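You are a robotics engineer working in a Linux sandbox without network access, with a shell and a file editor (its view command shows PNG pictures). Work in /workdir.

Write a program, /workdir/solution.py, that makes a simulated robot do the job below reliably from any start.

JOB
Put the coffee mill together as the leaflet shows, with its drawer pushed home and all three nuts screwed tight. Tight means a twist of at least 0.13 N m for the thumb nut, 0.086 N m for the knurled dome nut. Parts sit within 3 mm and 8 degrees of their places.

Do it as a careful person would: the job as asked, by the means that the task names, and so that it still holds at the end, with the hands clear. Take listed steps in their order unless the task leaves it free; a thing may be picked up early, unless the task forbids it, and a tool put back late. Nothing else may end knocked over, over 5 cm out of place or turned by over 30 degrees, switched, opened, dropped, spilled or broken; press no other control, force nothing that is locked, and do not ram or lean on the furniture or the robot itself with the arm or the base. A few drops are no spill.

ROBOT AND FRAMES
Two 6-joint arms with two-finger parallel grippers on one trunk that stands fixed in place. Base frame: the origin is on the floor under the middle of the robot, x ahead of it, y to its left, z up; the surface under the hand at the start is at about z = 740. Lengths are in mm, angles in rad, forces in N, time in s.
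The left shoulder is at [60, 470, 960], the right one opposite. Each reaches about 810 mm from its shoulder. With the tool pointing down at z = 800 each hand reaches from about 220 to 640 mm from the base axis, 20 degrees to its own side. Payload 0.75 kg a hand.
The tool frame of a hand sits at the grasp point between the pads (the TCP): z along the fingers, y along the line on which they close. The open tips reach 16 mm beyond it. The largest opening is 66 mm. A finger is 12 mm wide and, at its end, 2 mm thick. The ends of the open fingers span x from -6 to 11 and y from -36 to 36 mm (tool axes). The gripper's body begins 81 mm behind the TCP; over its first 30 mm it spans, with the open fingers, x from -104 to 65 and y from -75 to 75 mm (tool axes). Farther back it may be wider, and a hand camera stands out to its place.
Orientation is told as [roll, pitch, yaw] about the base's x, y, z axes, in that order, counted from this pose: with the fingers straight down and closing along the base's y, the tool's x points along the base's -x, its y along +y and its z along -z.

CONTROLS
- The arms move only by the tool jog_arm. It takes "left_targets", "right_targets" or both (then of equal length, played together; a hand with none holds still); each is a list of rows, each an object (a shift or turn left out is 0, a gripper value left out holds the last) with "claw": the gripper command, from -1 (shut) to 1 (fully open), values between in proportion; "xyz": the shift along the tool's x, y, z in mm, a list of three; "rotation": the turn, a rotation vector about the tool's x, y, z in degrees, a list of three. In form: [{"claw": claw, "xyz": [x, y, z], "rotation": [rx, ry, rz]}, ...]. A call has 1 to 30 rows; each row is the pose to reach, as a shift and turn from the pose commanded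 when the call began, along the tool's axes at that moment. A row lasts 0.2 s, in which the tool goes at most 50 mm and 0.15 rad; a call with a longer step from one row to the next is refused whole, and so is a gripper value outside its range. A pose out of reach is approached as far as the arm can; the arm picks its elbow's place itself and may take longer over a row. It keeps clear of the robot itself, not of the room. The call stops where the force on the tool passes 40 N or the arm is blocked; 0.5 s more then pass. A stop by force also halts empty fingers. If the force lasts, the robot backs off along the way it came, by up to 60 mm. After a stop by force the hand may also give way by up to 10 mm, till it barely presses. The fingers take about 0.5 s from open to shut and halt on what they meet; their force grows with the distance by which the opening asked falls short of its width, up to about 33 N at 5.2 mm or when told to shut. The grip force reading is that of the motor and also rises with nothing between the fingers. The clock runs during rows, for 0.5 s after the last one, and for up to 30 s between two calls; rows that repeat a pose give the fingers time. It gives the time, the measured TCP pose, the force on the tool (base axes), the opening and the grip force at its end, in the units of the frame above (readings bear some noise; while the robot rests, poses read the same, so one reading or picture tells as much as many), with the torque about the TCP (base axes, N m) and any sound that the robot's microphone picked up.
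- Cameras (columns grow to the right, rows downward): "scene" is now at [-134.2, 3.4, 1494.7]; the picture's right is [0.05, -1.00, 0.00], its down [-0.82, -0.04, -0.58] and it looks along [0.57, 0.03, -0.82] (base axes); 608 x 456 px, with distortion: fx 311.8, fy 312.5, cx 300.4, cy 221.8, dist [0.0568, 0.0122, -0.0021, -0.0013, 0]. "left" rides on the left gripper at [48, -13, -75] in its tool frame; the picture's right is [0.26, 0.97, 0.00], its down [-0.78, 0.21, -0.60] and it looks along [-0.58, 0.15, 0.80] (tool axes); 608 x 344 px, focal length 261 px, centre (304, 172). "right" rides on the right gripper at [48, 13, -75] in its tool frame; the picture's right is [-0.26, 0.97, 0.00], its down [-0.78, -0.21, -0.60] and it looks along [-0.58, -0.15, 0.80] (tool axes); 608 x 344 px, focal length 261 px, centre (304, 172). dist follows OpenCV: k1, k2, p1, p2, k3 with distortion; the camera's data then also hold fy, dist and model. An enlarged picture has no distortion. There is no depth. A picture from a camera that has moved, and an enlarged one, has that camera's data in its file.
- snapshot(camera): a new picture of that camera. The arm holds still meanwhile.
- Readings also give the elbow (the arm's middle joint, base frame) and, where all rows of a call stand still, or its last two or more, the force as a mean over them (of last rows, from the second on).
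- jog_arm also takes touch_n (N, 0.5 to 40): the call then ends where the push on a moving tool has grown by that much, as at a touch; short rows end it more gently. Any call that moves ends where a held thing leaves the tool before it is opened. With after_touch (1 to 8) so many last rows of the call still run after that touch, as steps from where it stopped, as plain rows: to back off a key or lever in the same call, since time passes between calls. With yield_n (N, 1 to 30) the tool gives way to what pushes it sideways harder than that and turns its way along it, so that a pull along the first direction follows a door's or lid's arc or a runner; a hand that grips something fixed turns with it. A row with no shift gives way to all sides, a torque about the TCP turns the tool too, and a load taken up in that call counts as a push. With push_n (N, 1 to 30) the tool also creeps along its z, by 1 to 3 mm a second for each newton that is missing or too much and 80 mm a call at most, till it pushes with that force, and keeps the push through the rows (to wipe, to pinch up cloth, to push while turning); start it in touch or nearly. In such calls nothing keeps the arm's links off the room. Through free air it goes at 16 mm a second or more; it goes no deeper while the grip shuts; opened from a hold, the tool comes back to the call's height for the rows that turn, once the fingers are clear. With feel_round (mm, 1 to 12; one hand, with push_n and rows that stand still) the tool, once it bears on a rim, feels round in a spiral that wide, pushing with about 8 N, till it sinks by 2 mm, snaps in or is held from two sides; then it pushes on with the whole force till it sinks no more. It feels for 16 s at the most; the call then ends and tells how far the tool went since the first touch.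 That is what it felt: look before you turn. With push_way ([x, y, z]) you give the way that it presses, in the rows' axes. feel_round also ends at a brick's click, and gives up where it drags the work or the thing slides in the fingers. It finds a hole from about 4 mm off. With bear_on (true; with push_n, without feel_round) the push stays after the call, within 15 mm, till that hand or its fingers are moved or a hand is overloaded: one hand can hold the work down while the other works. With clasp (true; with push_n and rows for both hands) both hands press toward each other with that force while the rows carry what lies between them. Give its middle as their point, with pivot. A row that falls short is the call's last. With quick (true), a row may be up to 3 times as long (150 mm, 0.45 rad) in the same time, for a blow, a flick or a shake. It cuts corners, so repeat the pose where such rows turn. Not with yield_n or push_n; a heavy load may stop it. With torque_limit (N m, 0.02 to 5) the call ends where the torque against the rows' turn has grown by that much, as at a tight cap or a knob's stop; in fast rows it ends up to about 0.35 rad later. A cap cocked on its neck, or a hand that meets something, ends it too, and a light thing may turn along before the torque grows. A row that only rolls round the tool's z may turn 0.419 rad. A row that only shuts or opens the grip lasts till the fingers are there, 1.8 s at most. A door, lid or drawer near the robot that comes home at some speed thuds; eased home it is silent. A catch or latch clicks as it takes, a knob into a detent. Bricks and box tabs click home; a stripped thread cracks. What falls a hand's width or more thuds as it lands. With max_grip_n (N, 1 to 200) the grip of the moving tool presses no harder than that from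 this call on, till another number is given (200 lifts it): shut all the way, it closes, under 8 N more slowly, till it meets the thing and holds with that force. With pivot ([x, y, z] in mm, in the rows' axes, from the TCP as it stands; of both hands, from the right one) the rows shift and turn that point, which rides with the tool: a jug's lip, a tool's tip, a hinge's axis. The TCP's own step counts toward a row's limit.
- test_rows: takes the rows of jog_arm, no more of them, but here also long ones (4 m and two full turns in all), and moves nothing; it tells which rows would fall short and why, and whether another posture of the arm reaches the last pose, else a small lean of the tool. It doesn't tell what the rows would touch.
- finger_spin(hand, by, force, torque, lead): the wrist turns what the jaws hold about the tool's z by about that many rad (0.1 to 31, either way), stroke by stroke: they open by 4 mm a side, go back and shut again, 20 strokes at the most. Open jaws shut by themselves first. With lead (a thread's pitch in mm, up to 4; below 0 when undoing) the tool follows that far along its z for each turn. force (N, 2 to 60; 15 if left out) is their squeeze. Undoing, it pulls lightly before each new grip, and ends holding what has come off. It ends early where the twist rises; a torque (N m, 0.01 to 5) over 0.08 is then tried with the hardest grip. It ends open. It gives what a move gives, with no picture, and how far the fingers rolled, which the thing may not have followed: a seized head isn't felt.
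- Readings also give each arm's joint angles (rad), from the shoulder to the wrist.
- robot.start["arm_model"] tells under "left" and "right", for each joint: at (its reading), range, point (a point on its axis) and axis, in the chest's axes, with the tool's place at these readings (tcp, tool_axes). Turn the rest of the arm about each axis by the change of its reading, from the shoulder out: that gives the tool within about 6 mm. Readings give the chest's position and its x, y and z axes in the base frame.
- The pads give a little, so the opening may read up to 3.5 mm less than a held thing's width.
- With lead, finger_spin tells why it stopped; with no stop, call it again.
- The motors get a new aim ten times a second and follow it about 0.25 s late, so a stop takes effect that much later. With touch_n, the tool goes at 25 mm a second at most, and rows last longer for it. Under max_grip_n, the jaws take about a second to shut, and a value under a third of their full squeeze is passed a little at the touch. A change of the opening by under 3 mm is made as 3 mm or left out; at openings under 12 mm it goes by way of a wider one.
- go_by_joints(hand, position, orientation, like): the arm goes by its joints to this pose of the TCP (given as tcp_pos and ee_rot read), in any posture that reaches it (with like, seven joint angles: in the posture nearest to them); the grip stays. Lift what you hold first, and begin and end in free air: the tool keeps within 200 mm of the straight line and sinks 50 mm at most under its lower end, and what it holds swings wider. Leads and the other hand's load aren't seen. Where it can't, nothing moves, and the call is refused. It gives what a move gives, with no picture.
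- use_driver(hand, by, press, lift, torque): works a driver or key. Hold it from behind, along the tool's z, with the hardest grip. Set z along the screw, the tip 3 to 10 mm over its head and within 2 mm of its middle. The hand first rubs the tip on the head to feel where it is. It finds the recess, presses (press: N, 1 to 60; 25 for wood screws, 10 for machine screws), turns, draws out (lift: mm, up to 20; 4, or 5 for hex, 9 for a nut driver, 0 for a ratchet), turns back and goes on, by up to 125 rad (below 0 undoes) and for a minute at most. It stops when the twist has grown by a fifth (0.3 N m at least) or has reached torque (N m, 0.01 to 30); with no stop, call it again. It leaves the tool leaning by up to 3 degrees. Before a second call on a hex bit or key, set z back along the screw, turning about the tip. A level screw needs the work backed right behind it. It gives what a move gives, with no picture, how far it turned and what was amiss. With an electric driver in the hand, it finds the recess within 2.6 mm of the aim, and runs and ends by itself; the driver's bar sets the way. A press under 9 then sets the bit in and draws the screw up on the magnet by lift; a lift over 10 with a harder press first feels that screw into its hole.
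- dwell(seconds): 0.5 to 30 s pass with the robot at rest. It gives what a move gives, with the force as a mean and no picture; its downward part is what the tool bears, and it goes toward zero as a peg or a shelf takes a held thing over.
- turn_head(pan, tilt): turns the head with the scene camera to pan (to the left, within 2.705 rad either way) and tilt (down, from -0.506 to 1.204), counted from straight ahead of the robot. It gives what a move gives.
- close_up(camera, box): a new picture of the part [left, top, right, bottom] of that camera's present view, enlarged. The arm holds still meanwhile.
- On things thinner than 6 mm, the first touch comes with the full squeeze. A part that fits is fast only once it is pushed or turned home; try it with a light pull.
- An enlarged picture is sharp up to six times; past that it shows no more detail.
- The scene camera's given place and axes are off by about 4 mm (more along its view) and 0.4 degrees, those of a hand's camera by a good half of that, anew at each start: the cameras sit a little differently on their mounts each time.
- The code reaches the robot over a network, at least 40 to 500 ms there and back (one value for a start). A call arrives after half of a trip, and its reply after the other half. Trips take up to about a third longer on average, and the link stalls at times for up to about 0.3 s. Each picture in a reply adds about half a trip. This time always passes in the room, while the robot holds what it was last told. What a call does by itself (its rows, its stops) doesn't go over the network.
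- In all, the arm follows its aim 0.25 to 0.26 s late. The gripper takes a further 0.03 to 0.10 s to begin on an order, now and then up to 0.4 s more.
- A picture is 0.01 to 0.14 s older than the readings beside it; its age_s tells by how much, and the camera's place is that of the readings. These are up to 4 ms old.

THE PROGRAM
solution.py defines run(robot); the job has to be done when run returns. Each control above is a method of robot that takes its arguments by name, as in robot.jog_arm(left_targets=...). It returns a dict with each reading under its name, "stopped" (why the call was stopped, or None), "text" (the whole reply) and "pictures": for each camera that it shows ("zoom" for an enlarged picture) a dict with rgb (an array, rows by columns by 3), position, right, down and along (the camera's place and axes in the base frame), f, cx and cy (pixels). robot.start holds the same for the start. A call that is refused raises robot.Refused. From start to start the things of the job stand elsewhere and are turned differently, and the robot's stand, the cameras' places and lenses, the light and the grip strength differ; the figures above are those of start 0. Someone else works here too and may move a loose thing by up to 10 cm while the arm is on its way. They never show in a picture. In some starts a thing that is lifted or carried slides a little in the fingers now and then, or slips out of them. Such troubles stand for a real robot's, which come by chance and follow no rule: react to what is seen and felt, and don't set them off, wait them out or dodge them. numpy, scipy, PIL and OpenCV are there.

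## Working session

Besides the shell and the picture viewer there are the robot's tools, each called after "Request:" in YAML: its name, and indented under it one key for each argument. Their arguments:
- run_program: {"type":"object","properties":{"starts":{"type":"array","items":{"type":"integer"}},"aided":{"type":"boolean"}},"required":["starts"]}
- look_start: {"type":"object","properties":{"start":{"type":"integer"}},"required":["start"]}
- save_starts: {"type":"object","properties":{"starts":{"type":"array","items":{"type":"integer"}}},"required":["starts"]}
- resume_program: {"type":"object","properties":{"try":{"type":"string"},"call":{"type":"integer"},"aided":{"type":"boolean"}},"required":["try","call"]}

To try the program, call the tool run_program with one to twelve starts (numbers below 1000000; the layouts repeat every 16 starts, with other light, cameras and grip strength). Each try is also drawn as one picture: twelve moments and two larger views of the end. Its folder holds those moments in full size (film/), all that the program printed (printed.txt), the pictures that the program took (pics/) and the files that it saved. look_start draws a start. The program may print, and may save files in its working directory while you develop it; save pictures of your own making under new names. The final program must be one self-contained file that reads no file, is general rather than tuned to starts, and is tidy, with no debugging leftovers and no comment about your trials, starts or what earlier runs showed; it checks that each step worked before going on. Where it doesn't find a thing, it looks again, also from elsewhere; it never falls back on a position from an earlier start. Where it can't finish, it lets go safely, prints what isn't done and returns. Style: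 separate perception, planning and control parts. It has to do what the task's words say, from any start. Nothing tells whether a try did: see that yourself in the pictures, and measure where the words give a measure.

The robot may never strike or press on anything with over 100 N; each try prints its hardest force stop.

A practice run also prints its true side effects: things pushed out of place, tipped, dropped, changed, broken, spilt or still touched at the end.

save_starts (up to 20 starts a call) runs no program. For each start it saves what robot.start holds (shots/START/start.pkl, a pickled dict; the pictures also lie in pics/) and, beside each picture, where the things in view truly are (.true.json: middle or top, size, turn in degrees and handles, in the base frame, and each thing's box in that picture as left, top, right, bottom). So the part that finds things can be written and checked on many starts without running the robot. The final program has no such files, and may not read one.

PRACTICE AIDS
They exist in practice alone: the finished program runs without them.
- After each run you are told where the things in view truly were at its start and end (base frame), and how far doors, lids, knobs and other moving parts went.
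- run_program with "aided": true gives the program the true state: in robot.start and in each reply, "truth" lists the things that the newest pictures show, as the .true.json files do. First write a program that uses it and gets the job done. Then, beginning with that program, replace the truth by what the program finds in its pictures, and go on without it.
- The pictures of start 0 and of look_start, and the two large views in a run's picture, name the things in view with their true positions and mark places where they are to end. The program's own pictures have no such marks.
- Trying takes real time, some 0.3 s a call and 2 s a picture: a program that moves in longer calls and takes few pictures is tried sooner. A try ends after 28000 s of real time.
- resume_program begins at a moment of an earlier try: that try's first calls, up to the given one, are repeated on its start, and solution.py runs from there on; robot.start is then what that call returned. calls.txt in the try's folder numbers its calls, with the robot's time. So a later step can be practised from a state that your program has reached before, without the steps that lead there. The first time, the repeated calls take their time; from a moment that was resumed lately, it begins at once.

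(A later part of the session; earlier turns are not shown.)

Request:
run_program:
  starts: [0,1,2,3,4,5,6,7,8,9,10,11]
  aided: true

```text
start 0: the program ran to its end; ended at 456 s after 241 calls; force stops 0; side effects: none; picture: runs/038_start0/film.png
truly, at the start (base frame, mm): coffee mill box middle [440.0, 120.0, 791.0], turned -164.0 degrees; mill drawer middle [534.0, 431.0, 768.0], turned 68.0 degrees; ring burr middle [410.0, 258.0, 759.0], turned 86.0 degrees; burr spindle middle [613.0, 280.0, 804.0], turned -93.0 degrees; mill hopper middle [613.0, -136.0, 776.0], turned 80.0 degrees; mill crank middle [460.0, -106.0, 768.0], turned -90.0 degrees; thumb nut middle [428.0, -28.0, 758.0], turned -35.0 degrees; thumb nut middle [525.0, -39.0, 758.0], turned -108.0 degrees; knurled dome nut middle [492.0, -208.0, 760.0], turned 148.0 degrees; hopper board middle [545.0, -105.0, 745.0], turned -90.0 degrees
truly, at the end (base frame, mm): coffee mill box middle [305.0, -78.0, 791.0], turned -179.0 degrees; mill drawer middle [304.0, -49.0, 769.0], turned -179.0 degrees; ring burr middle [305.0, -79.0, 827.0], turned -59.0 degrees; burr spindle middle [324.0, 19.0, 749.0], turned -78.0 degrees; mill hopper middle [613.0, -136.0, 776.0], turned 80.0 degrees; mill crank middle [460.0, -106.0, 768.0], turned -90.0 degrees; thumb nut middle [428.0, -28.0, 758.0], turned -35.0 degrees; thumb nut middle [525.0, -39.0, 758.0], turned -108.0 degrees; knurled dome nut middle [492.0, -208.0, 760.0], turned 148.0 degrees; hopper board middle [545.0, -105.0, 745.0], turned -90.0 degrees; burr board middle [546.0, 328.0, 752.0], turned -93.0 degrees
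Could not put in the ring burr: the ring has slipped out of the fingers.
Could not put in the ring burr: the ring has slipped out of the fingers.
Could not put in the spindle: the spindle has slipped out of the fingers.
Could not put in the spindle: no spindle is in sight.
Could not put in the spindle: no hand can take the spindle.
Could not put in the spindle: no hand can take the spindle.
Not done: put in the spindle, put on the hopper, put on the first thumb nut, put on the second thumb nut, put on the crank, put on the dome nut

start 1: the program ran to its end; ended at 281 s after 189 calls; force stops 0; side effects: none; picture: runs/038_start1/film.png
truly, at the start (base frame, mm): coffee mill box middle [585.0, 14.0, 791.0], turned 80.0 degrees; mill drawer middle [500.0, 296.0, 769.0], turned 143.0 degrees; ring burr middle [492.0, 176.0, 762.0], turned -5.0 degrees; burr spindle middle [667.0, 184.0, 804.0], turned -90.0 degrees; mill hopper middle [655.0, -205.0, 776.0], turned -90.0 degrees; mill crank middle [423.0, -264.0, 758.0], turned 24.0 degrees; thumb nut middle [553.0, -165.0, 758.0], turned -104.0 degrees; thumb nut middle [494.0, -156.0, 758.0], turned 69.0 degrees; knurled dome nut middle [576.0, -355.0, 750.0], turned -166.0 degrees; burr board middle [597.0, 229.0, 752.0], turned -90.0 degrees
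truly, at the end (base frame, mm): coffee mill box middle [294.0, -79.0, 791.0], turned 179.0 degrees; mill drawer middle [294.0, -50.0, 769.0], turned 179.0 degrees; ring burr middle [295.0, -79.0, 827.0], turned -1.0 degrees; burr spindle middle [670.0, -19.0, 749.0], turned -54.0 degrees; mill hopper middle [655.0, -205.0, 776.0], turned -90.0 degrees; mill crank middle [423.0, -264.0, 758.0], turned 24.0 degrees; thumb nut middle [553.0, -165.0, 758.0], turned -104.0 degrees; thumb nut middle [494.0, -156.0, 758.0], turned 69.0 degrees; knurled dome nut middle [576.0, -355.0, 750.0], turned -166.0 degrees; hopper board middle [595.0, -205.0, 745.0], turned -90.0 degrees; burr board middle [596.0, 229.0, 752.0], turned -90.0 degrees; coffee mill leaflet middle [870.0, -58.0, 873.0], turned -90.0 degrees
Could not put in the spindle: the spindle has slipped out of the fingers.
Could not put in the spindle: no hand can take the spindle.
Could not put in the spindle: no spindle is in sight.
Could not put in the spindle: no hand can take the spindle.
Not done: put in the spindle, put on the hopper, put on the first thumb nut, put on the second thumb nut, put on the crank, put on the dome nut

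start 2: the program ran to its end; ended at 647 s after 419 calls; force stops 0; side effects: none; picture: runs/038_start2/film.png
truly, at the start (base frame, mm): coffee mill box middle [460.0, 105.0, 791.0], turned 0.0 degrees; mill drawer middle [437.0, 384.0, 769.0], turned 115.0 degrees; ring burr middle [507.0, 274.0, 762.0], turned 12.0 degrees; burr spindle middle [614.0, 284.0, 804.0], turned -94.0 degrees; mill hopper middle [605.0, -105.0, 776.0], turned -90.0 degrees; mill crank middle [383.0, -143.0, 758.0], turned 39.0 degrees; thumb nut middle [468.0, -72.0, 758.0], turned 45.0 degrees; thumb nut middle [520.0, -105.0, 758.0], turned 90.0 degrees; knurled dome nut middle [436.0, -226.0, 750.0], turned 101.0 degrees; hopper board middle [545.0, -105.0, 745.0], turned -90.0 degrees; burr board middle [548.0, 334.0, 752.0], turned -94.0 degrees
truly, at the end (base frame, mm): coffee mill box middle [306.0, -31.0, 791.0], turned -174.0 degrees; mill drawer middle [303.0, -2.0, 769.0], turned -174.0 degrees; ring burr middle [307.0, -31.0, 827.0], turned 6.0 degrees; burr spindle middle [305.0, -30.0, 855.0], turned -39.0 degrees; mill hopper middle [305.0, -30.0, 853.0], turned 51.0 degrees; mill crank middle [272.0, -3.0, 899.0], turned 141.0 degrees; thumb nut middle [260.0, -88.0, 845.0], turned -139.0 degrees; thumb nut middle [353.0, 26.0, 845.0], turned 126.0 degrees; knurled dome nut middle [304.0, -30.0, 913.0], turned 92.0 degrees; hopper board middle [548.0, -106.0, 745.0], turned -89.0 degrees; burr board middle [547.0, 334.0, 752.0], turned -94.0 degrees
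Could not put in the spindle: the spindle has slipped out of the fingers.
Could not put in the spindle: the spindle has slipped out of the fingers.
Could not put on the hopper: the hopper has slipped out of the fingers.
Could not put on the crank: the crank has slipped out of the fingers.
The coffee mill is laid together

start 3: the program ran to its end; ended at 332 s after 170 calls; force stops 0; side effects: none; picture: runs/038_start3/film.png
truly, at the start (base frame, mm): coffee mill box middle [525.0, 71.0, 791.0], turned -107.0 degrees; mill drawer middle [575.0, 379.0, 768.0], turned -166.0 degrees; ring burr middle [483.0, 277.0, 762.0], turned 82.0 degrees; burr spindle middle [627.0, 228.0, 804.0], turned -91.0 degrees; mill hopper middle [605.0, -155.0, 776.0], turned -90.0 degrees; mill crank middle [451.0, -287.0, 764.0], turned 133.0 degrees; thumb nut middle [567.0, -283.0, 748.0], turned -24.0 degrees; thumb nut middle [492.0, -134.0, 758.0], turned 150.0 degrees; knurled dome nut middle [473.0, -180.0, 760.0], turned 147.0 degrees; hopper board middle [545.0, -155.0, 745.0], turned -90.0 degrees
truly, at the end (base frame, mm): coffee mill box middle [305.0, -77.0, 791.0], turned 180.0 degrees; mill drawer middle [432.0, 119.0, 769.0], turned -39.0 degrees; ring burr middle [483.0, 277.0, 762.0], turned 82.0 degrees; burr spindle middle [627.0, 228.0, 804.0], turned -91.0 degrees; mill hopper middle [605.0, -155.0, 776.0], turned -90.0 degrees; mill crank middle [451.0, -287.0, 764.0], turned 133.0 degrees; thumb nut middle [567.0, -283.0, 748.0], turned -24.0 degrees; thumb nut middle [492.0, -134.0, 758.0], turned 150.0 degrees; knurled dome nut middle [473.0, -180.0, 760.0], turned 147.0 degrees; hopper board middle [545.0, -155.0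, 745.0], turned -90.0 degrees
Could not put in the drawer: the drawer has slipped out of the fingers.
Could not put in the drawer: no drawer is in sight.
Could not put in the drawer: no drawer is in sight.
Could not put in the drawer: no drawer is in sight.
Not done: put in the drawer, push the drawer home, put in the ring burr, put in the spindle, put on the hopper, put on the first thumb nut, put on the second thumb nut, put on the crank, put on the dome nut

start 4: the program ran to its end; ended at 241 s after 145 calls; force stops 0; side effects: mill drawer is still touched; picture: runs/038_start4/film.png
truly, at the start (base frame, mm): coffee mill box middle [525.0, 17.0, 791.0], turned -79.0 degrees; mill drawer middle [474.0, 335.0, 767.0], turned -109.0 degrees; ring burr middle [447.0, 147.0, 762.0], turned 16.0 degrees; burr spindle middle [620.0, 181.0, 804.0], turned -89.0 degrees; mill hopper middle [621.0, -198.0, 776.0], turned -89.0 degrees; mill crank middle [433.0, -246.0, 768.0], turned -46.0 degrees; thumb nut middle [442.0, -136.0, 758.0], turned -4.0 degrees; thumb nut middle [533.0, -209.0, 758.0], turned -153.0 degrees; knurled dome nut middle [445.0, -335.0, 750.0], turned -177.0 degrees; burr board middle [549.0, 224.0, 752.0], turned -89.0 degrees; hopper board middle [561.0, -199.0, 745.0], turned -89.0 degrees
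truly, at the end (base frame, mm): coffee mill box middle [300.0, -77.0, 791.0], turned -178.0 degrees; mill drawer middle [310.0, 473.0, 1060.0], turned -66.0 degrees; ring burr middle [447.0, 147.0, 762.0], turned 16.0 degrees; burr spindle middle [620.0, 181.0, 804.0], turned -89.0 degrees; mill hopper middle [621.0, -198.0, 776.0], turned -89.0 degrees; mill crank middle [433.0, -246.0, 768.0], turned -46.0 degrees; thumb nut middle [442.0, -136.0, 758.0], turned -4.0 degrees; thumb nut middle [533.0, -209.0, 758.0], turned -153.0 degrees; knurled dome nut middle [445.0, -335.0, 750.0], turned -177.0 degrees; hopper board middle [561.0, -199.0, 745.0], turned -89.0 degrees
Could not put in the drawer: the drawer is not between the fingers.
Could not put in the drawer: no drawer is in sight.
Could not put in the drawer: no drawer is in sight.
Could not put in the drawer: no drawer is in sight.
Not done: put in the drawer, push the drawer home, put in the ring burr, put in the spindle, put on the hopper, put on the first thumb nut, put on the second thumb nut, put on the crank, put on the dome nut

start 5: the program ran to its end; ended at 622 s after 460 calls; force stops 0; side effects: none; picture: runs/038_start5/film.png
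truly, at the start (base frame, mm): coffee mill box middle [487.0, 61.0, 791.0], turned -94.0 degrees; mill drawer middle [477.0, 384.0, 767.0], turned -156.0 degrees; ring burr middle [460.0, 189.0, 762.0], turned 163.0 degrees; burr spindle middle [615.0, 230.0, 804.0], turned -90.0 degrees; mill hopper middle [622.0, -267.0, 775.0], turned 92.0 degrees; mill crank middle [501.0, -297.0, 758.0], turned 144.0 degrees; thumb nut middle [443.0, -150.0, 758.0], turned 40.0 degrees; thumb nut middle [522.0, -66.0, 758.0], turned -99.0 degrees; knurled dome nut middle [369.0, -194.0, 750.0], turned -111.0 degrees; hopper board middle [545.0, -155.0, 745.0], turned -90.0 degrees; burr board middle [545.0, 275.0, 752.0], turned -90.0 degrees
truly, at the end (base frame, mm): coffee mill box middle [311.0, -61.0, 791.0], turned 178.0 degrees; mill drawer middle [312.0, -32.0, 769.0], turned 179.0 degrees; ring burr middle [310.0, -61.0, 827.0], turned 119.0 degrees; burr spindle middle [310.0, -60.0, 855.0], turned -92.0 degrees; mill hopper middle [310.0, -60.0, 853.0], turned 43.0 degrees; mill crank middle [273.0, -36.0, 899.0], turned 148.0 degrees; thumb nut middle [364.0, -10.0, 845.0], turned 100.0 degrees; thumb nut middle [257.0, -111.0, 845.0], turned -127.0 degrees; knurled dome nut middle [309.0, -59.0, 913.0], turned 97.0 degrees; hopper board middle [545.0, -155.0, 745.0], turned -90.0 degrees
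Could not put in the drawer: the drawer has slipped out of the fingers.
Could not put in the spindle: the spindle has slipped out of the fingers.
Could not put on the hopper: the hopper has slipped out of the fingers.
Could not put on the first thumb nut: the thumb nut has slipped out of the fingers.
Could not put on the second thumb nut: the thumb nut has slipped out of the fingers.
The coffee mill is laid together

start 6: the program ran to its end; ended at 819 s after 458 calls; force stops 0; side effects: none; picture: runs/038_start6/film.png
truly, at the start (base frame, mm): coffee mill box middle [520.0, 8.0, 791.0], turned -92.0 degrees; mill drawer middle [459.0, 285.0, 769.0], turned -27.0 degrees; ring burr middle [562.0, 181.0, 762.0], turned 32.0 degrees; burr spindle middle [626.0, 194.0, 804.0], turned -86.0 degrees; mill hopper middle [613.0, -192.0, 776.0], turned 100.0 degrees; mill crank middle [472.0, -266.0, 768.0], turned 86.0 degrees; thumb nut middle [521.0, -129.0, 758.0], turned 50.0 degrees; thumb nut middle [476.0, -138.0, 758.0], turned -129.0 degrees; knurled dome nut middle [401.0, -288.0, 750.0], turned 174.0 degrees; hopper board middle [545.0, -205.0, 745.0], turned -90.0 degrees; burr board middle [554.0, 235.0, 752.0], turned -86.0 degrees
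truly, at the end (base frame, mm): coffee mill box middle [306.0, -75.0, 791.0], turned -177.0 degrees; mill drawer middle [304.0, -46.0, 769.0], turned -177.0 degrees; ring burr middle [306.0, -75.0, 827.0], turned -58.0 degrees; burr spindle middle [305.0, -75.0, 855.0], turned -102.0 degrees; mill hopper middle [305.0, -76.0, 853.0], turned 48.0 degrees; mill crank middle [272.0, -46.0, 899.0], turned 138.0 degrees; thumb nut middle [355.0, -20.0, 845.0], turned 40.0 degrees; thumb nut middle [257.0, -130.0, 845.0], turned 31.0 degrees; knurled dome nut middle [304.0, -75.0, 913.0], turned -26.0 degrees; hopper board middle [545.0, -205.0, 745.0], turned -90.0 degrees; burr board middle [548.0, 230.0, 752.0], turned -87.0 degrees
Could not put in the spindle: the spindle has slipped out of the fingers.
Could not put on the first thumb nut: the thumb nut has slipped out of the fingers.
Could not put on the second thumb nut: the thumb nut has slipped out of the fingers.
Could not put on the second thumb nut: the thumb nut is not where it was.
Could not put on the dome nut: the dome nut has slipped out of the fingers.
The coffee mill is laid together

start 7: the program ran to its end; ended at 493 s after 303 calls; force stops 0; side effects: none; picture: runs/038_start7/film.png
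truly, at the start (base frame, mm): coffee mill box middle [496.0, 7.0, 791.0], turned 20.0 degrees; mill drawer middle [445.0, 291.0, 769.0], turned -58.0 degrees; ring burr middle [616.0, 273.0, 762.0], turned -27.0 degrees; burr spindle middle [626.0, 179.0, 804.0], turned -88.0 degrees; mill hopper middle [630.0, -248.0, 776.0], turned -92.0 degrees; mill crank middle [480.0, -226.0, 768.0], turned 20.0 degrees; thumb nut middle [536.0, -116.0, 758.0], turned 176.0 degrees; thumb nut middle [471.0, -120.0, 758.0], turned -70.0 degrees; knurled dome nut middle [459.0, -308.0, 760.0], turned 31.0 degrees; hopper board middle [545.0, -205.0, 745.0], turned -90.0 degrees; burr board middle [555.0, 221.0, 752.0], turned -88.0 degrees
truly, at the end (base frame, mm): coffee mill box middle [295.0, -74.0, 791.0], turned 176.0 degrees; mill drawer middle [296.0, -45.0, 769.0], turned 176.0 degrees; ring burr middle [295.0, -74.0, 827.0], turned -124.0 degrees; burr spindle middle [294.0, -74.0, 855.0], turned -64.0 degrees; mill hopper middle [597.0, -204.0, 787.0], turned -84.0 degrees; mill crank middle [480.0, -226.0, 768.0], turned 20.0 degrees; thumb nut middle [536.0, -116.0, 758.0], turned 176.0 degrees; thumb nut middle [471.0, -120.0, 758.0], turned -70.0 degrees; knurled dome nut middle [459.0, -308.0, 760.0], turned 31.0 degrees; hopper board middle [545.0, -205.0, 745.0], turned -90.0 degrees
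Could not put in the spindle: the spindle has slipped out of the fingers.
Could not put on the hopper: the hopper has slipped out of the fingers.
Could not put on the hopper: no hopper is in sight.
Could not put on the hopper: no hopper is in sight.
Could not put on the hopper: no hopper is in sight.
Not done: put on the hopper, put on the first thumb nut, put on the second thumb nut, put on the crank, put on the dome nut

start 8: the program ran to its end; ended at 563 s after 424 calls; force stops 0; side effects: none; picture: runs/038_start8/film.png
truly, at the start (base frame, mm): coffee mill box middle [459.0, 16.0, 791.0], turned -114.0 degrees; mill drawer middle [536.0, 329.0, 769.0], turned -148.0 degrees; ring burr middle [570.0, 181.0, 762.0], turned -36.0 degrees; burr spindle middle [636.0, 201.0, 804.0], turned -84.0 degrees; mill hopper middle [644.0, -262.0, 776.0], turned 2.0 degrees; mill crank middle [408.0, -277.0, 765.0], turned 59.0 degrees; thumb nut middle [475.0, -126.0, 758.0], turned -129.0 degrees; thumb nut middle [521.0, -141.0, 758.0], turned -173.0 degrees; knurled dome nut middle [496.0, -332.0, 750.0], turned 156.0 degrees; hopper board middle [545.0, -205.0, 745.0], turned -90.0 degrees
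truly, at the end (base frame, mm): coffee mill box middle [308.0, -80.0, 791.0], turned -179.0 degrees; mill drawer middle [308.0, -51.0, 769.0], turned -179.0 degrees; ring burr middle [309.0, -80.0, 827.0], turned -59.0 degrees; burr spindle middle [307.0, -80.0, 855.0], turned -148.0 degrees; mill hopper middle [307.0, -80.0, 853.0], turned 46.0 degrees; mill crank middle [268.0, -60.0, 898.0], turned 152.0 degrees; thumb nut middle [258.0, -133.0, 845.0], turned -67.0 degrees; thumb nut middle [359.0, -27.0, 845.0], turned -100.0 degrees; knurled dome nut middle [305.0, -80.0, 913.0], turned -15.0 degrees; hopper board middle [545.0, -205.0, 745.0], turned -90.0 degrees
Could not put in the drawer: the drawer has slipped out of the fingers.
Could not put in the ring burr: the ring has slipped out of the fingers.
Could not put in the spindle: the spindle has slipped out of the fingers.
Could not put on the second thumb nut: the thumb nut has slipped out of the fingers.
Could not put on the dome nut: the dome nut has slipped out of the fingers.
The coffee mill is laid together

start 9: the program ran to its end; ended at 678 s after 454 calls; force stops 0; side effects: none; picture: runs/038_start9/film.png
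truly, at the start (base frame, mm): coffee mill box middle [525.0, -40.0, 791.0], turned 17.0 degrees; mill drawer middle [457.0, 220.0, 769.0], turned 3.0 degrees; ring burr middle [574.0, 216.0, 762.0], turned -49.0 degrees; burr spindle middle [625.0, 133.0, 804.0], turned -86.0 degrees; mill hopper middle [605.0, -255.0, 776.0], turned -90.0 degrees; mill crank middle [464.0, -284.0, 768.0], turned -36.0 degrees; thumb nut middle [536.0, -186.0, 758.0], turned -124.0 degrees; thumb nut middle [478.0, -168.0, 758.0], turned 136.0 degrees; knurled dome nut middle [379.0, -297.0, 750.0], turned -12.0 degrees; hopper board middle [545.0, -255.0, 745.0], turned -90.0 degrees; burr board middle [552.0, 173.0, 752.0], turned -86.0 degrees
truly, at the end (base frame, mm): coffee mill box middle [306.0, -70.0, 791.0], turned 175.0 degrees; mill drawer middle [308.0, -41.0, 769.0], turned 175.0 degrees; ring burr middle [306.0, -71.0, 827.0], turned 55.0 degrees; burr spindle middle [306.0, -70.0, 855.0], turned -170.0 degrees; mill hopper middle [306.0, -69.0, 853.0], turned -140.0 degrees; mill crank middle [277.0, -36.0, 898.0], turned 130.0 degrees; thumb nut middle [362.0, -23.0, 845.0], turned -101.0 degrees; thumb nut middle [251.0, -118.0, 845.0], turned -58.0 degrees; knurled dome nut middle [305.0, -68.0, 913.0], turned -175.0 degrees; hopper board middle [545.0, -255.0, 745.0], turned -90.0 degrees; burr board middle [552.0, 173.0, 752.0], turned -86.0 degrees
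Could not put in the ring burr: the ring has slipped out of the fingers.
Could not put in the spindle: the spindle has slipped out of the fingers.
Could not put in the spindle: the spindle is not where it was.
Could not put on the first thumb nut: the thumb nut has slipped out of the fingers.
Could not put on the dome nut: the dome nut has slipped out of the fingers.
The coffee mill is laid together

start 10: the program ran to its end; ended at 640 s after 393 calls; force stops 0; side effects: none; picture: runs/038_start10/film.png
truly, at the start (base frame, mm): coffee mill box middle [500.0, -48.0, 791.0], turned -84.0 degrees; mill drawer middle [572.0, 105.0, 769.0], turned -174.0 degrees; ring burr middle [431.0, 248.0, 759.0], turned -111.0 degrees; burr spindle middle [629.0, 126.0, 804.0], turned -88.0 degrees; mill hopper middle [635.0, -346.0, 776.0], turned 139.0 degrees; mill crank middle [440.0, -290.0, 768.0], turned 94.0 degrees; thumb nut middle [520.0, -195.0, 758.0], turned 90.0 degrees; thumb nut middle [520.0, -255.0, 758.0], turned 90.0 degrees; knurled dome nut middle [460.0, -373.0, 750.0], turned 100.0 degrees; burr board middle [558.0, 168.0, 752.0], turned -88.0 degrees; hopper board middle [545.0, -255.0, 745.0], turned -90.0 degrees
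truly, at the end (base frame, mm): coffee mill box middle [294.0, -72.0, 791.0], turned -178.0 degrees; mill drawer middle [293.0, -43.0, 769.0], turned -178.0 degrees; ring burr middle [294.0, -72.0, 827.0], turned -58.0 degrees; burr spindle middle [294.0, -71.0, 855.0], turned -88.0 degrees; mill hopper middle [294.0, -71.0, 853.0], turned 47.0 degrees; mill crank middle [255.0, -50.0, 899.0], turned 152.0 degrees; thumb nut middle [244.0, -126.0, 845.0], turned -29.0 degrees; thumb nut middle [345.0, -19.0, 845.0], turned -178.0 degrees; knurled dome nut middle [293.0, -70.0, 913.0], turned 10.0 degrees; hopper board middle [545.0, -255.0, 745.0], turned -90.0 degrees; burr board middle [558.0, 168.0, 752.0], turned -88.0 degrees
Could not put in the ring burr: the ring has slipped out of the fingers.
Could not put on the first thumb nut: the thumb nut has slipped out of the fingers.
The coffee mill is laid together

start 11: the program ran to its end; ended at 406 s after 246 calls; force stops 1, the hardest at 40 N; side effects: none; picture: runs/038_start11/film.png
truly, at the start (base frame, mm): coffee mill box middle [566.0, 5.0, 791.0], turned 82.0 degrees; mill drawer middle [432.0, 261.0, 769.0], turned -48.0 degrees; ring burr middle [567.0, 301.0, 760.0], turned -86.0 degrees; burr spindle middle [626.0, 151.0, 804.0], turned -91.0 degrees; mill hopper middle [605.0, -205.0, 776.0], turned -90.0 degrees; mill crank middle [408.0, -300.0, 765.0], turned 55.0 degrees; thumb nut middle [534.0, -148.0, 758.0], turned 108.0 degrees; thumb nut middle [600.0, -331.0, 748.0], turned 16.0 degrees; knurled dome nut middle [546.0, -337.0, 750.0], turned 88.0 degrees; hopper board middle [545.0, -205.0, 745.0], turned -90.0 degrees; burr board middle [557.0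, 198.0, 752.0], turned -91.0 degrees
truly, at the end (base frame, mm): coffee mill box middle [292.0, -77.0, 791.0], turned -179.0 degrees; mill drawer middle [291.0, -48.0, 769.0], turned -179.0 degrees; ring burr middle [292.0, -77.0, 827.0], turned -119.0 degrees; burr spindle middle [274.0, -106.0, 844.0], turned -29.0 degrees; mill hopper middle [605.0, -205.0, 776.0], turned -90.0 degrees; mill crank middle [408.0, -300.0, 765.0], turned 55.0 degrees; thumb nut middle [534.0, -148.0, 758.0], turned 108.0 degrees; hopper board middle [545.0, -205.0, 745.0], turned -90.0 degrees
Could not put in the spindle: the spindle has slipped out of the fingers.
Could not put in the spindle: no hand can take the spindle.
Could not put in the spindle: no hand can take the spindle.
Could not put in the spindle: the spindle is not where it was.
Not done: put in the spindle, put on the hopper, put on the first thumb nut, put on the second thumb nut, put on the crank, put on the dome nut
```

```bash
cd /workdir && for s in 4 3 7; do echo "=== $s"; grep -v "feed" runs/038_start$s/log.txt | tail -n 32 | cut -c1-260; done
```

```text
=== 4
  [16] drawer 0.07 n353 [-0.8  5.4  0.1 -2.2 -1.4  0.5]
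  CLOSE 0.07 353 [609. 389. 764.] 7
  SCAN right [ 320. -290.  745.] 0.0 [ 0.  0. 19.] 0
  SCAN left [320.   0. 745.] 0.22 [228.  58. 764.] 11
  [17] drawer 0.03 n711 [ 3.9 -5.2 -0.1  0.1  2.3 -3.5]
  CLOSE 0.03 711 [233.  52. 764.] 12
  SCAN left [320. 290. 745.] 0.22 [316. 396. 764.] 3
  [18] drawer 0.20 n420 [ 0.  -0.1  1.2  0.3 -0.4  0.2]
  CLOSE 0.2 420 [316. 396. 765.] 3
  SCAN right [305. -76. 826.] 0.0 [ 0.  0. 19.] 0
Could not put in the drawer: no drawer is in sight.
  TROUBLE call 114 box [300, -77, 791] y-178.0 t0; drawer [310, 472, 1060] y-67.0 t41; burr [447, 147, 762] y16.0 t0; spindle [620, 181, 804] y-89.0 t0; hopper [621, -198, 776] y-89.0 t0; crank [433, -246, 768] y-46.0 t0; thumb [442, -136, 758] y-4.0 t0; thumb
== SAVED trouble114 call 114
  [19] box 0.70 n400 [ 0.5  0.3  0.3  0.2 -0.4 -0. ]
  SCAN right [413. -95. 745.] 0.0 [ 0.  0. 19.] 0
  SCAN right [ 540. -290.  745.] 0.0 [ 0.  0. 19.] 0
  SCAN left [540.   0. 745.] 0.15 [426.  38. 764.] 1
  SCAN left [540. 290. 745.] 0.2 [512. 395. 764.] 10
  [20] drawer 0.20 n421 [0.2 0.  0.4 0.3 0.1 0. ]
  CLOSE 0.2 421 [513. 395. 764.] 10
  SCAN right [ 320. -290.  745.] 0.0 [ 0.  0. 19.] 0
  SCAN left [320.   0. 745.] 0.23 [349. 101. 764.] 22
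  [21] drawer 0.24 n375 [ 7.1 -0.9  2.1 -0.2 -1.4 -0.2]
  CLOSE 0.24 375 [355. 100. 766.] 24
  SCAN left [320. 290. 745.] 0.25 [351. 228. 763.] 26
  [22] drawer 0.20 n451 [ 0.   0.3  0.3 -0.5  0.5 -0. ]
  CLOSE 0.2 451 [352. 228. 763.] 26
  SCAN right [305. -76. 826.] 0.0 [ 0.  0. 19.] 0
Could not put in the drawer: no drawer is in sight.
  TROUBLE call 145 box [300, -77, 791] y-178.0 t0; drawer [310, 473, 1060] y-66.0 t41; burr [447, 147, 762] y16.0 t0; spindle [620, 181, 804] y-89.0 t0; hopper [621, -198, 776] y-89.0 t0; crank [433, -246, 768] y-46.0 t0; thumb [442, -136, 758] y-4.0 t0; thumb
== SAVED trouble145 call 145
Not done: put in the drawer, push the drawer home, put in the ring burr, put in the spindle, put on the hopper, put on the first thumb nut, put on the second thumb nut, put on the crank, put on the dome nut
=== 3
  SCAN left [320.   0. 745.] 0.21 [443. 127. 764.] 24
  [22] drawer 0.28 n295 [ 3.8 -1.2 -1.2  5.  -8.8 -7.1]
  CLOSE 0.28 295 [444. 125. 761.] 32
  SCAN left [320. 290. 745.] 0.47 [397. 123. 764.] 34
  [23] drawer 0.31 n319 [ 11.1 -10.3   3.2   0.9   2.9   0.8]
  CLOSE 0.31 319 [409. 112. 766.] 37
  SCAN right [310. -77. 826.] 0.0 [ 0.  0. 19.] 0
Could not put in the drawer: no drawer is in sight.
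  TROUBLE call 135 box [305, -77, 791] y180.0 t0; drawer [432, 119, 769] y-39.0 t90; burr [483, 277, 762] y82.0 t0; spindle [627, 228, 804] y-91.0 t0; hopper [605, -155, 776] y-90.0 t0; crank [451, -287, 764] y133.0 t9; thumb [567, -283, 748] y-24.0 t0; thumb 
== SAVED trouble135 call 135
  [24] box 0.72 n395 [ 0.2  0.7 -7.1  0.5 -0.1  0. ]
  SCAN left [434. 117. 745.] 0.23 [444. 126. 764.] 9
  [25] drawer 0.20 n436 [ 4.1 -2.2  0.4  1.9 -0.4 -0.1]
  CLOSE 0.2 436 [448. 123. 765.] 10
  SCAN right [418. -96. 745.] 0.0 [ 0.  0. 19.] 0
  SCAN right [ 540. -290.  745.] 0.0 [ 0.  0. 19.] 0
  SCAN left [540.   0. 745.] 0.0 [ 0.  0. 19.] 0
  SCAN left [540. 290. 745.] 0.21 [411. 229. 764.] 10
  [26] drawer 0.18 n414 [-0.9 -0.9  0.2  3.5  1.4  0.7]
  CLOSE 0.18 414 [410. 227. 764.] 10
  SCAN right [ 320. -290.  745.] 0.0 [ 0.  0. 19.] 0
  SCAN left [320.   0. 745.] 0.25 [443. 122. 763.] 22
  [27] drawer 0.32 n279 [ 2.5  4.1  1.4  7.3 -6.3  1.9]
  CLOSE 0.32 279 [444. 124. 763.] 32
  SCAN left [320. 290. 745.] 0.33 [402. 137. 764.] 14
  [28] drawer 0.22 n336 [ 1.   5.8 -0.8  2.5  0.5 -0.3]
  CLOSE 0.22 336 [403. 142. 763.] 16
  SCAN right [310. -77. 826.] 0.0 [ 0.  0. 19.] 0
Could not put in the drawer: no drawer is in sight.
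  TROUBLE call 170 box [305, -77, 791] y180.0 t0; drawer [432, 119, 769] y-39.0 t90; burr [483, 277, 762] y82.0 t0; spindle [627, 228, 804] y-91.0 t0; hopper [605, -155, 776] y-90.0 t0; crank [451, -287, 764] y133.0 t9; thumb [567, -283, 748] y-24.0 t0; thumb 
== SAVED trouble170 call 170
Not done: put in the drawer, push the drawer home, put in the ring burr, put in the spindle, put on the hopper, put on the first thumb nut, put on the second thumb nut, put on the crank, put on the dome nut
=== 7
  SCAN right [ 320. -290.  745.] 0.0 [ 0.  0. 26.] 0
  SCAN left [320.   0. 745.] 0.0 [ 0.  0. 26.] 0
  SCAN left [320. 290. 745.] 0.0 [ 0.  0. 26.] 0
  SCAN right [297. -75. 826.] 0.0 [ 0.  0. 26.] 0
Could not put on the hopper: no hopper is in sight.
  TROUBLE call 247 box [295, -74, 791] y176.0 t0; drawer [296, -45, 769] y176.0 t0; burr [295, -74, 827] y-124.0 t0; spindle [294, -74, 855] y-64.0 t0; hopper [597, -204, 787] y-84.0 t76; crank [480, -226, 768] y20.0 t0; thumb [536, -116, 758] y176.0 t0; thumb
== SAVED trouble247 call 247
  [65] box 0.62 n365 [ 0.3 -0.5  1.6 -0.3 -0.2 -0. ]
  SCAN right [405. -94. 745.] 0.0 [ 0.  0. 26.] 0
  SCAN right [ 540. -290.  745.] 0.16 [ 615. -202.  771.] 9
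  SCAN right [540.   0. 745.] 0.0 [ 0.  0. 26.] 0
  SCAN left [540. 290. 745.] 0.0 [ 0.  0. 26.] 0
  SCAN right [ 320. -290.  745.] 0.0 [ 0.  0. 26.] 0
  SCAN left [320.   0. 745.] 0.0 [ 0.  0. 26.] 0
  SCAN left [320. 290. 745.] 0.0 [ 0.  0. 26.] 0
  SCAN right [297. -75. 826.] 0.0 [ 0.  0. 26.] 0
Could not put on the hopper: no hopper is in sight.
  TROUBLE call 275 box [295, -74, 791] y176.0 t0; drawer [296, -45, 769] y176.0 t0; burr [295, -74, 827] y-124.0 t0; spindle [294, -74, 855] y-64.0 t0; hopper [597, -204, 787] y-84.0 t76; crank [480, -226, 768] y20.0 t0; thumb [536, -116, 758] y176.0 t0; thumb
== SAVED trouble275 call 275
  [66] box 0.62 n366 [ 0.3 -0.5  1.7 -0.3 -0.2  0. ]
  SCAN right [405. -94. 745.] 0.0 [ 0.  0. 26.] 0
  SCAN right [ 540. -290.  745.] 0.18 [ 615. -202.  771.] 8
  SCAN right [540.   0. 745.] 0.0 [ 0.  0. 26.] 0
  SCAN left [540. 290. 745.] 0.0 [ 0.  0. 26.] 0
  SCAN right [ 320. -290.  745.] 0.0 [ 0.  0. 26.] 0
  SCAN left [320.   0. 745.] 0.0 [ 0.  0. 26.] 0
  SCAN left [320. 290. 745.] 0.0 [ 0.  0. 26.] 0
  SCAN right [297. -75. 826.] 0.0 [ 0.  0. 26.] 0
Could not put on the hopper: no hopper is in sight.
  TROUBLE call 303 box [295, -74, 791] y176.0 t0; drawer [296, -45, 769] y176.0 t0; burr [295, -74, 827] y-124.0 t0; spindle [294, -74, 855] y-64.0 t0; hopper [597, -204, 787] y-84.0 t76; crank [480, -226, 768] y20.0 t0; thumb [536, -116, 758] y176.0 t0; thumb
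== SAVED trouble303 call 303
Not done: put on the hopper, put on the first thumb nut, put on the second thumb nut, put on the crank, put on the dome nut
```

```bash
cd /workdir && cat src/g_hand.py
```

```text
# =============================================================================
# Control: the hands.
# =============================================================================


class Trouble(Exception):
    """A step did not go as it should."""


class Link:
    """The robot's calls, with the newest readings kept."""

    def __init__(self, robot):
        self.robot, self.readings = robot, robot.start

    def call(self, name, **arguments):
        try:
            reply = getattr(self.robot, name)(**arguments)
        except self.robot.Refused as refusal:
            raise Trouble(f"{name} was refused: {refusal}") from refusal
        if "left_tcp_pos" in reply:
            self.readings = reply
        return reply


SAG = np.array([0.0, -17.0, -9.0, 0.0, 1.0, 0.0]) / 1000
BIG = np.array([True, True, True, False, False, False])
MOST_SLACK = np.array([20.0, 60.0, 40.0, 6.0, 6.0, 6.0]) / 1000
OFFSET_SPREAD = np.array([25.0, 20.0, 25.0, 60.0, 50.0, 50.0]) / 1000
OFFSET_DRIFT = np.array([2.0, 2.5, 3.0, 6.0, 6.0, 6.0]) / 1000
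ROW_TURN = 0.12


def claw_for(opening):
    return float(np.clip(2 * opening / FULL_OPENING - 1, -1.0, 1.0))


class Hand:
    """One arm with its gripper and camera. Its poses are true ones, as far as they are known."""

    def __init__(self, link, name):
        self.link, self.name = link, name
        start = link.robot.start
        self.arm = Kinematics(start["arm_model"][name], np.array(start["chest position"]))
        self.camera = Camera(link, name, start["pictures"][name])
        self.mount = inverse(self.read) @ View(start["pictures"][name]).pose
        self.slack, self.offsets, self.travel = np.zeros(6), np.zeros(6), 0.0
        self.load, self.hold = None, None
        at_tool = self.arm.jacobian(self.joints)[:3] / 6.0
        self.doubt = np.linalg.inv(np.diag(OFFSET_SPREAD ** -2) + at_tool.T @ at_tool)

    def reading(self, key):
        return np.array(self.link.readings[f"{self.name}_{key}"])

    @property
    def read(self):
        """The tool's pose as the motors tell it."""
        return pose_of(Rotation.from_euler("xyz", self.reading("ee_rot")).as_matrix(), self.reading("tcp_pos")) @ TOOL_DOWN

    @property
    def pose(self):
        return self.arm.forward(self.joints + self.offsets)

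    @property
    def joints(self):
        return self.arm.solve(self.read)

    @property
    def opening(self):
        return float(self.reading("gripper_width"))

    @property
    def twist(self):
        """The torque against a roll about the tool's z, with the wrist's friction in it."""
        return float(-self.reading("ft_torque") @ self.pose[:3, 2])

    def joints_for(self, pose):
        return self.arm.solve(pose) - self.offsets

    def friction(self, joints):
        """How far the command has to lead each of the three big joints before it moves."""
        reach = length((self.arm.frames(joints)[1] - self.arm.shoulder)[:2])
        return np.array([3.5, np.clip(0.06 * reach - 16.0, 8.0, 18.0), 5.5, 0.0, 0.0, 0.0]) / 1000

    def play(self, path, opening=None, rows_each=1, lead=None, **options):
        """Goes through joint angles, a row each. The big joints get a lead; the wrist's misses count half, as they scatter."""
        start = before = self.joints
        origin = inverse(self.arm.forward(start + SAG + self.slack))
        slack, poses = self.slack * BIG if lead is None else lead, [HERE]
        for joints in path:
            way = np.clip((joints - before) / 0.002, -1.0, 1.0)
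            slack = slack + way * np.maximum(self.friction(joints) - np.sign(way) * slack, 0.0)
            last, pose, before = poses[-1], origin @ self.arm.forward(joints + SAG + slack), joints
            step = gap(last, pose)
            count = max(rows_each, 1 + int(max(length(step[:3]) / 48.0, length(step[3:]) / (0.4 if options.get("quick") else 0.145))))
            poses += [between(last, pose, (k + 1) / count) for k in range(count)]
        claw = {} if opening is None else {"claw": claw_for(opening)}
        rows = [{"xyz": pose[:3, 3].tolist(), "rotation": np.degrees(rotvec_of(pose)).tolist(), **claw} for pose in poses[1:31]]
        reply = self.link.call("jog_arm", **{f"{self.name}_targets": rows}, **options)
        slid = np.clip(np.abs(self.joints - start) / 0.08, 0.0, 1.0)
        slack = slack + (before - self.joints) * np.where(BIG, 1.0 - slid, 0.5)
        self.slack = np.zeros(6) if reply["stopped"] else np.clip(slack, -MOST_SLACK, MOST_SLACK)
        self.travel += 0.05 + length((self.joints - start)[:5]) + 0.1 * abs((self.joints - start)[5])
        if self.load and self.opening < max(self.hold.width - 6.0, self.hold.width / 3):
            name, self.load = self.load.kind.name, None
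            raise Trouble(f"the {name} has slipped out of the fingers")
        return reply

    def follow(self, course, step, **options):
        """Goes along joint angles that are given as a function from 0 to 1, at step mm a row."""
        shares = np.linspace(0.0, 1.0, 21)
        poses = [self.arm.forward(course(share)) for share in shares]
        steps = np.array([gap(a, b) for a, b in zip(poses, poses[1:])])
        rates = np.maximum(np.linalg.norm(steps[:, :3], axis=1) / step, np.linalg.norm(steps[:, 3:], axis=1) / ROW_TURN)
        marks = np.r_[0.0, np.cumsum(rates + 1e-6)]
        count = int(np.ceil(marks[-1]))
        path = [course(share) for share in np.interp(np.arange(1, count + 1) / count * marks[-1], marks, shares)]
        for part in np.array_split(path, 1 + count // 27):
            reply = self.play(part, **options)
            if reply["stopped"]:
                break
        return reply

    def line(self, goal, step=15.0, **options):
        """Goes to a pose in a straight line."""
        start = self.pose
        return self.follow(lambda share: self.joints_for(between(start, goal, share)), step, **options)

    def travel_to(self, goal, room, opening=None):
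        """Goes to a pose over whatever is in the way."""
        solid = hand_solid(max(self.opening, opening or 0.0), *([self.load.body] if self.load else []))
        course = plan_way(self.arm, room, solid, self.joints + self.offsets, self.arm.solve(goal))
        return self.follow(lambda share: course(share) - self.offsets, 25.0 if self.load else 35.0, opening=opening)

    @property
    def carried(self):
        """The pose of what the hand holds."""
        return self.pose @ self.load.pose

    def tool_for(self, pose):
        """The tool's pose that brings what it holds to a pose."""
        return pose @ inverse(self.load.pose)

    def miss(self, goal, point):
        return gap(self.pose @ shift(point), goal @ shift(point))

    def nudge(self, goal, point=ORIGIN, way=Z, **options):
        """One small move of a point that rides with the tool. It is most exact across a way, and spares the big joints."""
        joints = self.joints
        weights = np.eye(6) / 0.009
        weights[:3, :3] = np.eye(3) / 0.5 - np.outer(way, way) * (1 / 0.5 - 1 / 1.0)
        effect = self.arm.jacobian(joints + self.offsets)
        effect[:3] -= cross_matrix(goal[:3, :3] @ point) @ effect[3:]
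        effect, miss, choices = weights @ effect, weights @ self.miss(goal, point), []
        for free in product((False, True), repeat=3):
            used, step = np.r_[free, True, True, True], np.zeros(6)
            step[used] = np.linalg.lstsq(effect[:, used], miss, rcond=None)[0]
            turned_round = (step * self.slack < 0) * np.minimum(np.abs(self.slack) / 0.01, 1.0) * BIG
            choices.append((length(effect @ step - miss) ** 2 + 0.2 * sum(free) + 1.5 * turned_round.sum(), step))
        return self.play([joints + min(choices, key=lambda choice: choice[0])[1]], rows_each=3, **options)

    def settle(self, goal, within=1.0, point=ORIGIN, way=Z, tries=5):
        """Brings a point that rides with the tool to its place, and the tool nearly to its axes."""
        for _ in range(tries):
            miss = self.miss(goal, point)
            along = miss[:3] @ way
            if max(length(miss[:3] - way * along), abs(along) * 0.6, length(miss[3:]) * 70.0) < within:
                break
            self.nudge(goal, point, way)

    def roll(self, goal, point, **options):
        """Turns the upright tool to a goal's heading with the wrist alone, and keeps a point of it over the goal's.
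        The big joints creep meanwhile, so they are given a slight lead towards the goal."""
        first, last = self.joints + self.offsets, self.arm.solve(goal)
        lead = np.clip(2.0 * (last - first), -0.6 * self.friction(first), 0.6 * self.friction(first))
        joints, path = first.copy(), []
        for share in np.linspace(0.0, 1.0, 2 + int(abs(last[5] - first[5]) / (0.38 if options.get("quick") else 0.13)))[1:]:
            joints[5] = first[5] + (last[5] - first[5]) * share
            for _ in range(2):
                here, effect = self.arm.forward(joints), self.arm.jacobian(joints)[:, 3:5]
                effect = effect[:3] - cross_matrix(here[:3, :3] @ point) @ effect[3:]
                joints[3:5] += np.linalg.solve(effect[:2], (apply(goal, point) - apply(here, point))[:2])
            path.append(joints - self.offsets)
        return self.play(path, lead=lead, **options)

    def grip(self, opening, **options):
        """Opens or shuts the fingers to so many mm, and tells the opening that they come to."""
        self.link.call("jog_arm", **{f"{self.name}_targets": [{"claw": claw_for(opening)}]}, **options)
        return self.opening

    def release(self, opening):
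        """Opens the fingers to so many mm, draws them back, and opens them fully."""
        self.load = None
        self.grip(opening)
        self.line(backed(self.pose, 55.0))
        self.grip(FULL_OPENING)

    def look(self, points=None, margin=0.0):
        view = self.camera.close_up(self.pose @ self.mount, points, margin)
        view.screens = [(finger_screen(self.opening), self.pose)]
        return view

    def locate(self, view, shape, expected, own_doubt, reach, screens=(), least=0.35):
        """Fits a resting thing in a view of this hand, and learns from it how far the joints' readings are off."""
        self.doubt = self.doubt + np.diag(OFFSET_DRIFT ** 2) * min(self.travel, 1.0)
        self.travel, before = 0.0, self.pose
        effect = -self.arm.jacobian(self.joints + self.offsets)
        effect[:3] -= cross_matrix(expected[:3, 3] - before[:3, 3]) @ effect[3:]
        spread = effect @ self.doubt @ effect.T + own_doubt
        roll = np.degrees(np.sqrt(np.trace(spread[3:, 3:]) / 3))
        rolls = np.arange(-2, 3) * 3.0 if roll > 2 else (-2.0, 0.0, 2.0) if roll > 0.8 else (0.0,)
        fit = fit_near([view], shape, expected, spread, reach, screens, rolls, (0.95, 1.0, 1.05) if reach > 12 else (1.0,))
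        if fit.score >= least:
            gain = self.doubt @ effect.T @ np.linalg.inv(spread)
            self.offsets = self.offsets + gain @ gap(expected, fit.pose)
            self.doubt = self.doubt - gain @ (spread - fit.covariance) @ gain.T
            change = self.pose @ inverse(before)
            fit.pose, view.pose = change @ fit.pose, change @ view.pose
            view.screens = [(mesh, change @ pose) for mesh, pose in view.screens]
        return fit

    def locate_load(self, view, screens=()):
        """Fits what the hand holds in a view of its own. It may have slid down or swung round between the pads."""
        tool, load = self.pose, self.load
        play = doubt([1.5, 0.3, 1.5], [0.6, 3.0, 0.6], -load.pose[:3, 3])
        play[3:, 3:] += np.outer(load.pose[:3, 2], load.pose[:3, 2]) * np.radians(load.kind.twist) ** 2
        axes = np.kron(np.eye(2), tool[:3, :3])
        play = axes @ play @ axes.T
        fit = fit_near([view], load.kind.shape, self.carried, play, 4.0, screens, (0.0,))
        down = unit(-tool[2, :3] * [1, 0, 1])
        guesses = [tool @ shift(down * drop) @ turn(Y, swing, PIVOT) @ load.pose
                   for drop in np.arange(0.0, load.kind.slide + 1, 4.0) for swing in range(-18, 19, 6) if drop or swing]
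        slid = fit_best(view, load.kind.shape, guesses, play, 2.5, screens, max(20, fit.count // 2))
        if slid.score > fit.score + 0.06 and slid.count > fit.count / 2:
            print("  SLID", g6(self.carried, slid.pose), fit.score, slid.score)  #dev
            fit = slid
        if fit.score >= load.kind.least:
            load.pose = inverse(tool) @ fit.pose
        return fit

    def find_mount(self):
        """Finds from the open fingers how the camera sits on the hand."""
        fingers = finger_lines(self.opening)
        view = self.camera.close_up(self.mount, [[4, -33, 16], [4, 33, 16], [0, -36, -14], [0, 36, -14]], 8.0)
        fit = fit_near([view], [(fingers, HERE)], HERE, doubt(3.0, 0.2, view.eye), 13.0, (), (0.0,), np.arange(0.85, 1.16, 0.03))
        if fit.score < 0.55:
            raise Trouble(f"the {self.name} camera does not show the fingers clearly")
        self.mount = inverse(fit.pose) @ self.mount
```

```bash
cd /workdir && grep -v "feed" runs/038_start4/log.txt | sed -n 1,32p | cut -c1-260; ls runs/038_start4/pics | head -60
```

```text
  [1] other 0.78 n475 [ 3.9 -2.3 -0.2  0.   0.3  0.2]
  [2] other 0.77 n494 [-1.6 -1.   3.3 -0.1  0.  -0.1]
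  [3] box 0.62 n444 [-6.5 11.6 -7.8  1.7  2.  -0.3]
  [4] box 0.64 n406 [ 0.2 -7.3 -5.  -1.9 -0.   1.2]
  [5] box 0.71 n417 [-2.1 -0.4  5.5 -0.2 -0.1  0. ]
DONE find the parts t=32
== SAVED t00 call 18
  [6] box 0.76 n244 [ 2.9 -0.6  0.6 -0.1  0.  -0.4]
  [7] box 0.71 n270 [ 0.4 -0.5  0.8  0.1 -0.1  0. ]
  [8] box 0.81 n270 [ 0.3 -0.4 -0.2  0.  -0.   0.9]
DONE bring the box within reach t=68
== SAVED t01 call 36
PICK drawer left 17 2.0
  [9] drawer 0.63 n469 [-2.9 -3.   1.1  0.1  0.9  0.2]
  [10] drawer 0.59 n532 [-0.7  0.3 -0.5 -0.1 -0.1  0. ]
  opening 65.6 [ 1.12 -0.25  1.27  0.34 -0.04 -0.06] 23.4
Could not put in the drawer: the drawer is not between the fingers.
  TROUBLE call 52 box [300, -77, 791] y-178.0 t0; drawer [467, 353, 809] y-91.0 t42; burr [447, 147, 762] y16.0 t0; spindle [620, 181, 804] y-89.0 t0; hopper [621, -198, 776] y-89.0 t0; crank [433, -246, 768] y-46.0 t0; thumb [442, -136, 758] y-4.0 t0; thumb [
== SAVED trouble52 call 52
  [11] box 0.71 n400 [-1.7  0.3  0.3  0.2 -0.4  0.3]
  SCAN right [413. -95. 745.] 0.0 [ 0.  0. 19.] 0
  SCAN right [ 540. -290.  745.] 0.0 [ 0.  0. 19.] 0
  SCAN left [540.   0. 745.] 0.18 [467.  25. 764.] 24
  SCAN left [540. 290. 745.] 0.31 [609. 439. 764.] 17
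  [12] drawer 0.04 n58 [ 1.2  0.4  0.1 -0.7  0.   1.5]
  CLOSE 0.04 58 [611. 439. 764.] 16
  SCAN right [ 320. -290.  745.] 0.0 [ 0.  0. 19.] 0
  SCAN left [320.   0. 745.] 0.22 [358. 100. 764.] 4
  [13] drawer 0.20 n387 [ 9.4 -1.2  1.1 -0.5 -3.1  0.2]
  CLOSE 0.2 387 [366.  98. 765.] 4
  SCAN left [320. 290. 745.] 0.23 [316. 394. 764.] 10
  [14] drawer 0.20 n422 [-0.4 -0.2 -0.  -0.1  0.5  0.2]
000_left.json
000_left.png
000_right.json
000_right.png
000_scene.json
000_scene.png
001_zoom.json
001_zoom.png
002_zoom.json
002_zoom.png
007_scene.json
007_scene.png
008_zoom.json
008_zoom.png
009_zoom.json
009_zoom.png
010_zoom.json
010_zoom.png
011_zoom.json
011_zoom.png
012_zoom.json
012_zoom.png
013_zoom.json
013_zoom.png
016_zoom.json
016_zoom.png
020_zoom.json
020_zoom.png
024_zoom.json
024_zoom.png
026_zoom.json
026_zoom.png
044_zoom.json
044_zoom.png
046_zoom.json
046_zoom.png
049_zoom.json
049_zoom.png
063_scene.json
063_scene.png
065_zoom.json
065_zoom.png
066_zoom.json
066_zoom.png
067_zoom.json
067_zoom.png
068_zoom.json
068_zoom.png
069_zoom.json
069_zoom.png
070_zoom.json
070_zoom.png
073_zoom.json
073_zoom.png
075_zoom.json
075_zoom.png
079_zoom.json
079_zoom.png
081_zoom.json
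081_zoom.png
```

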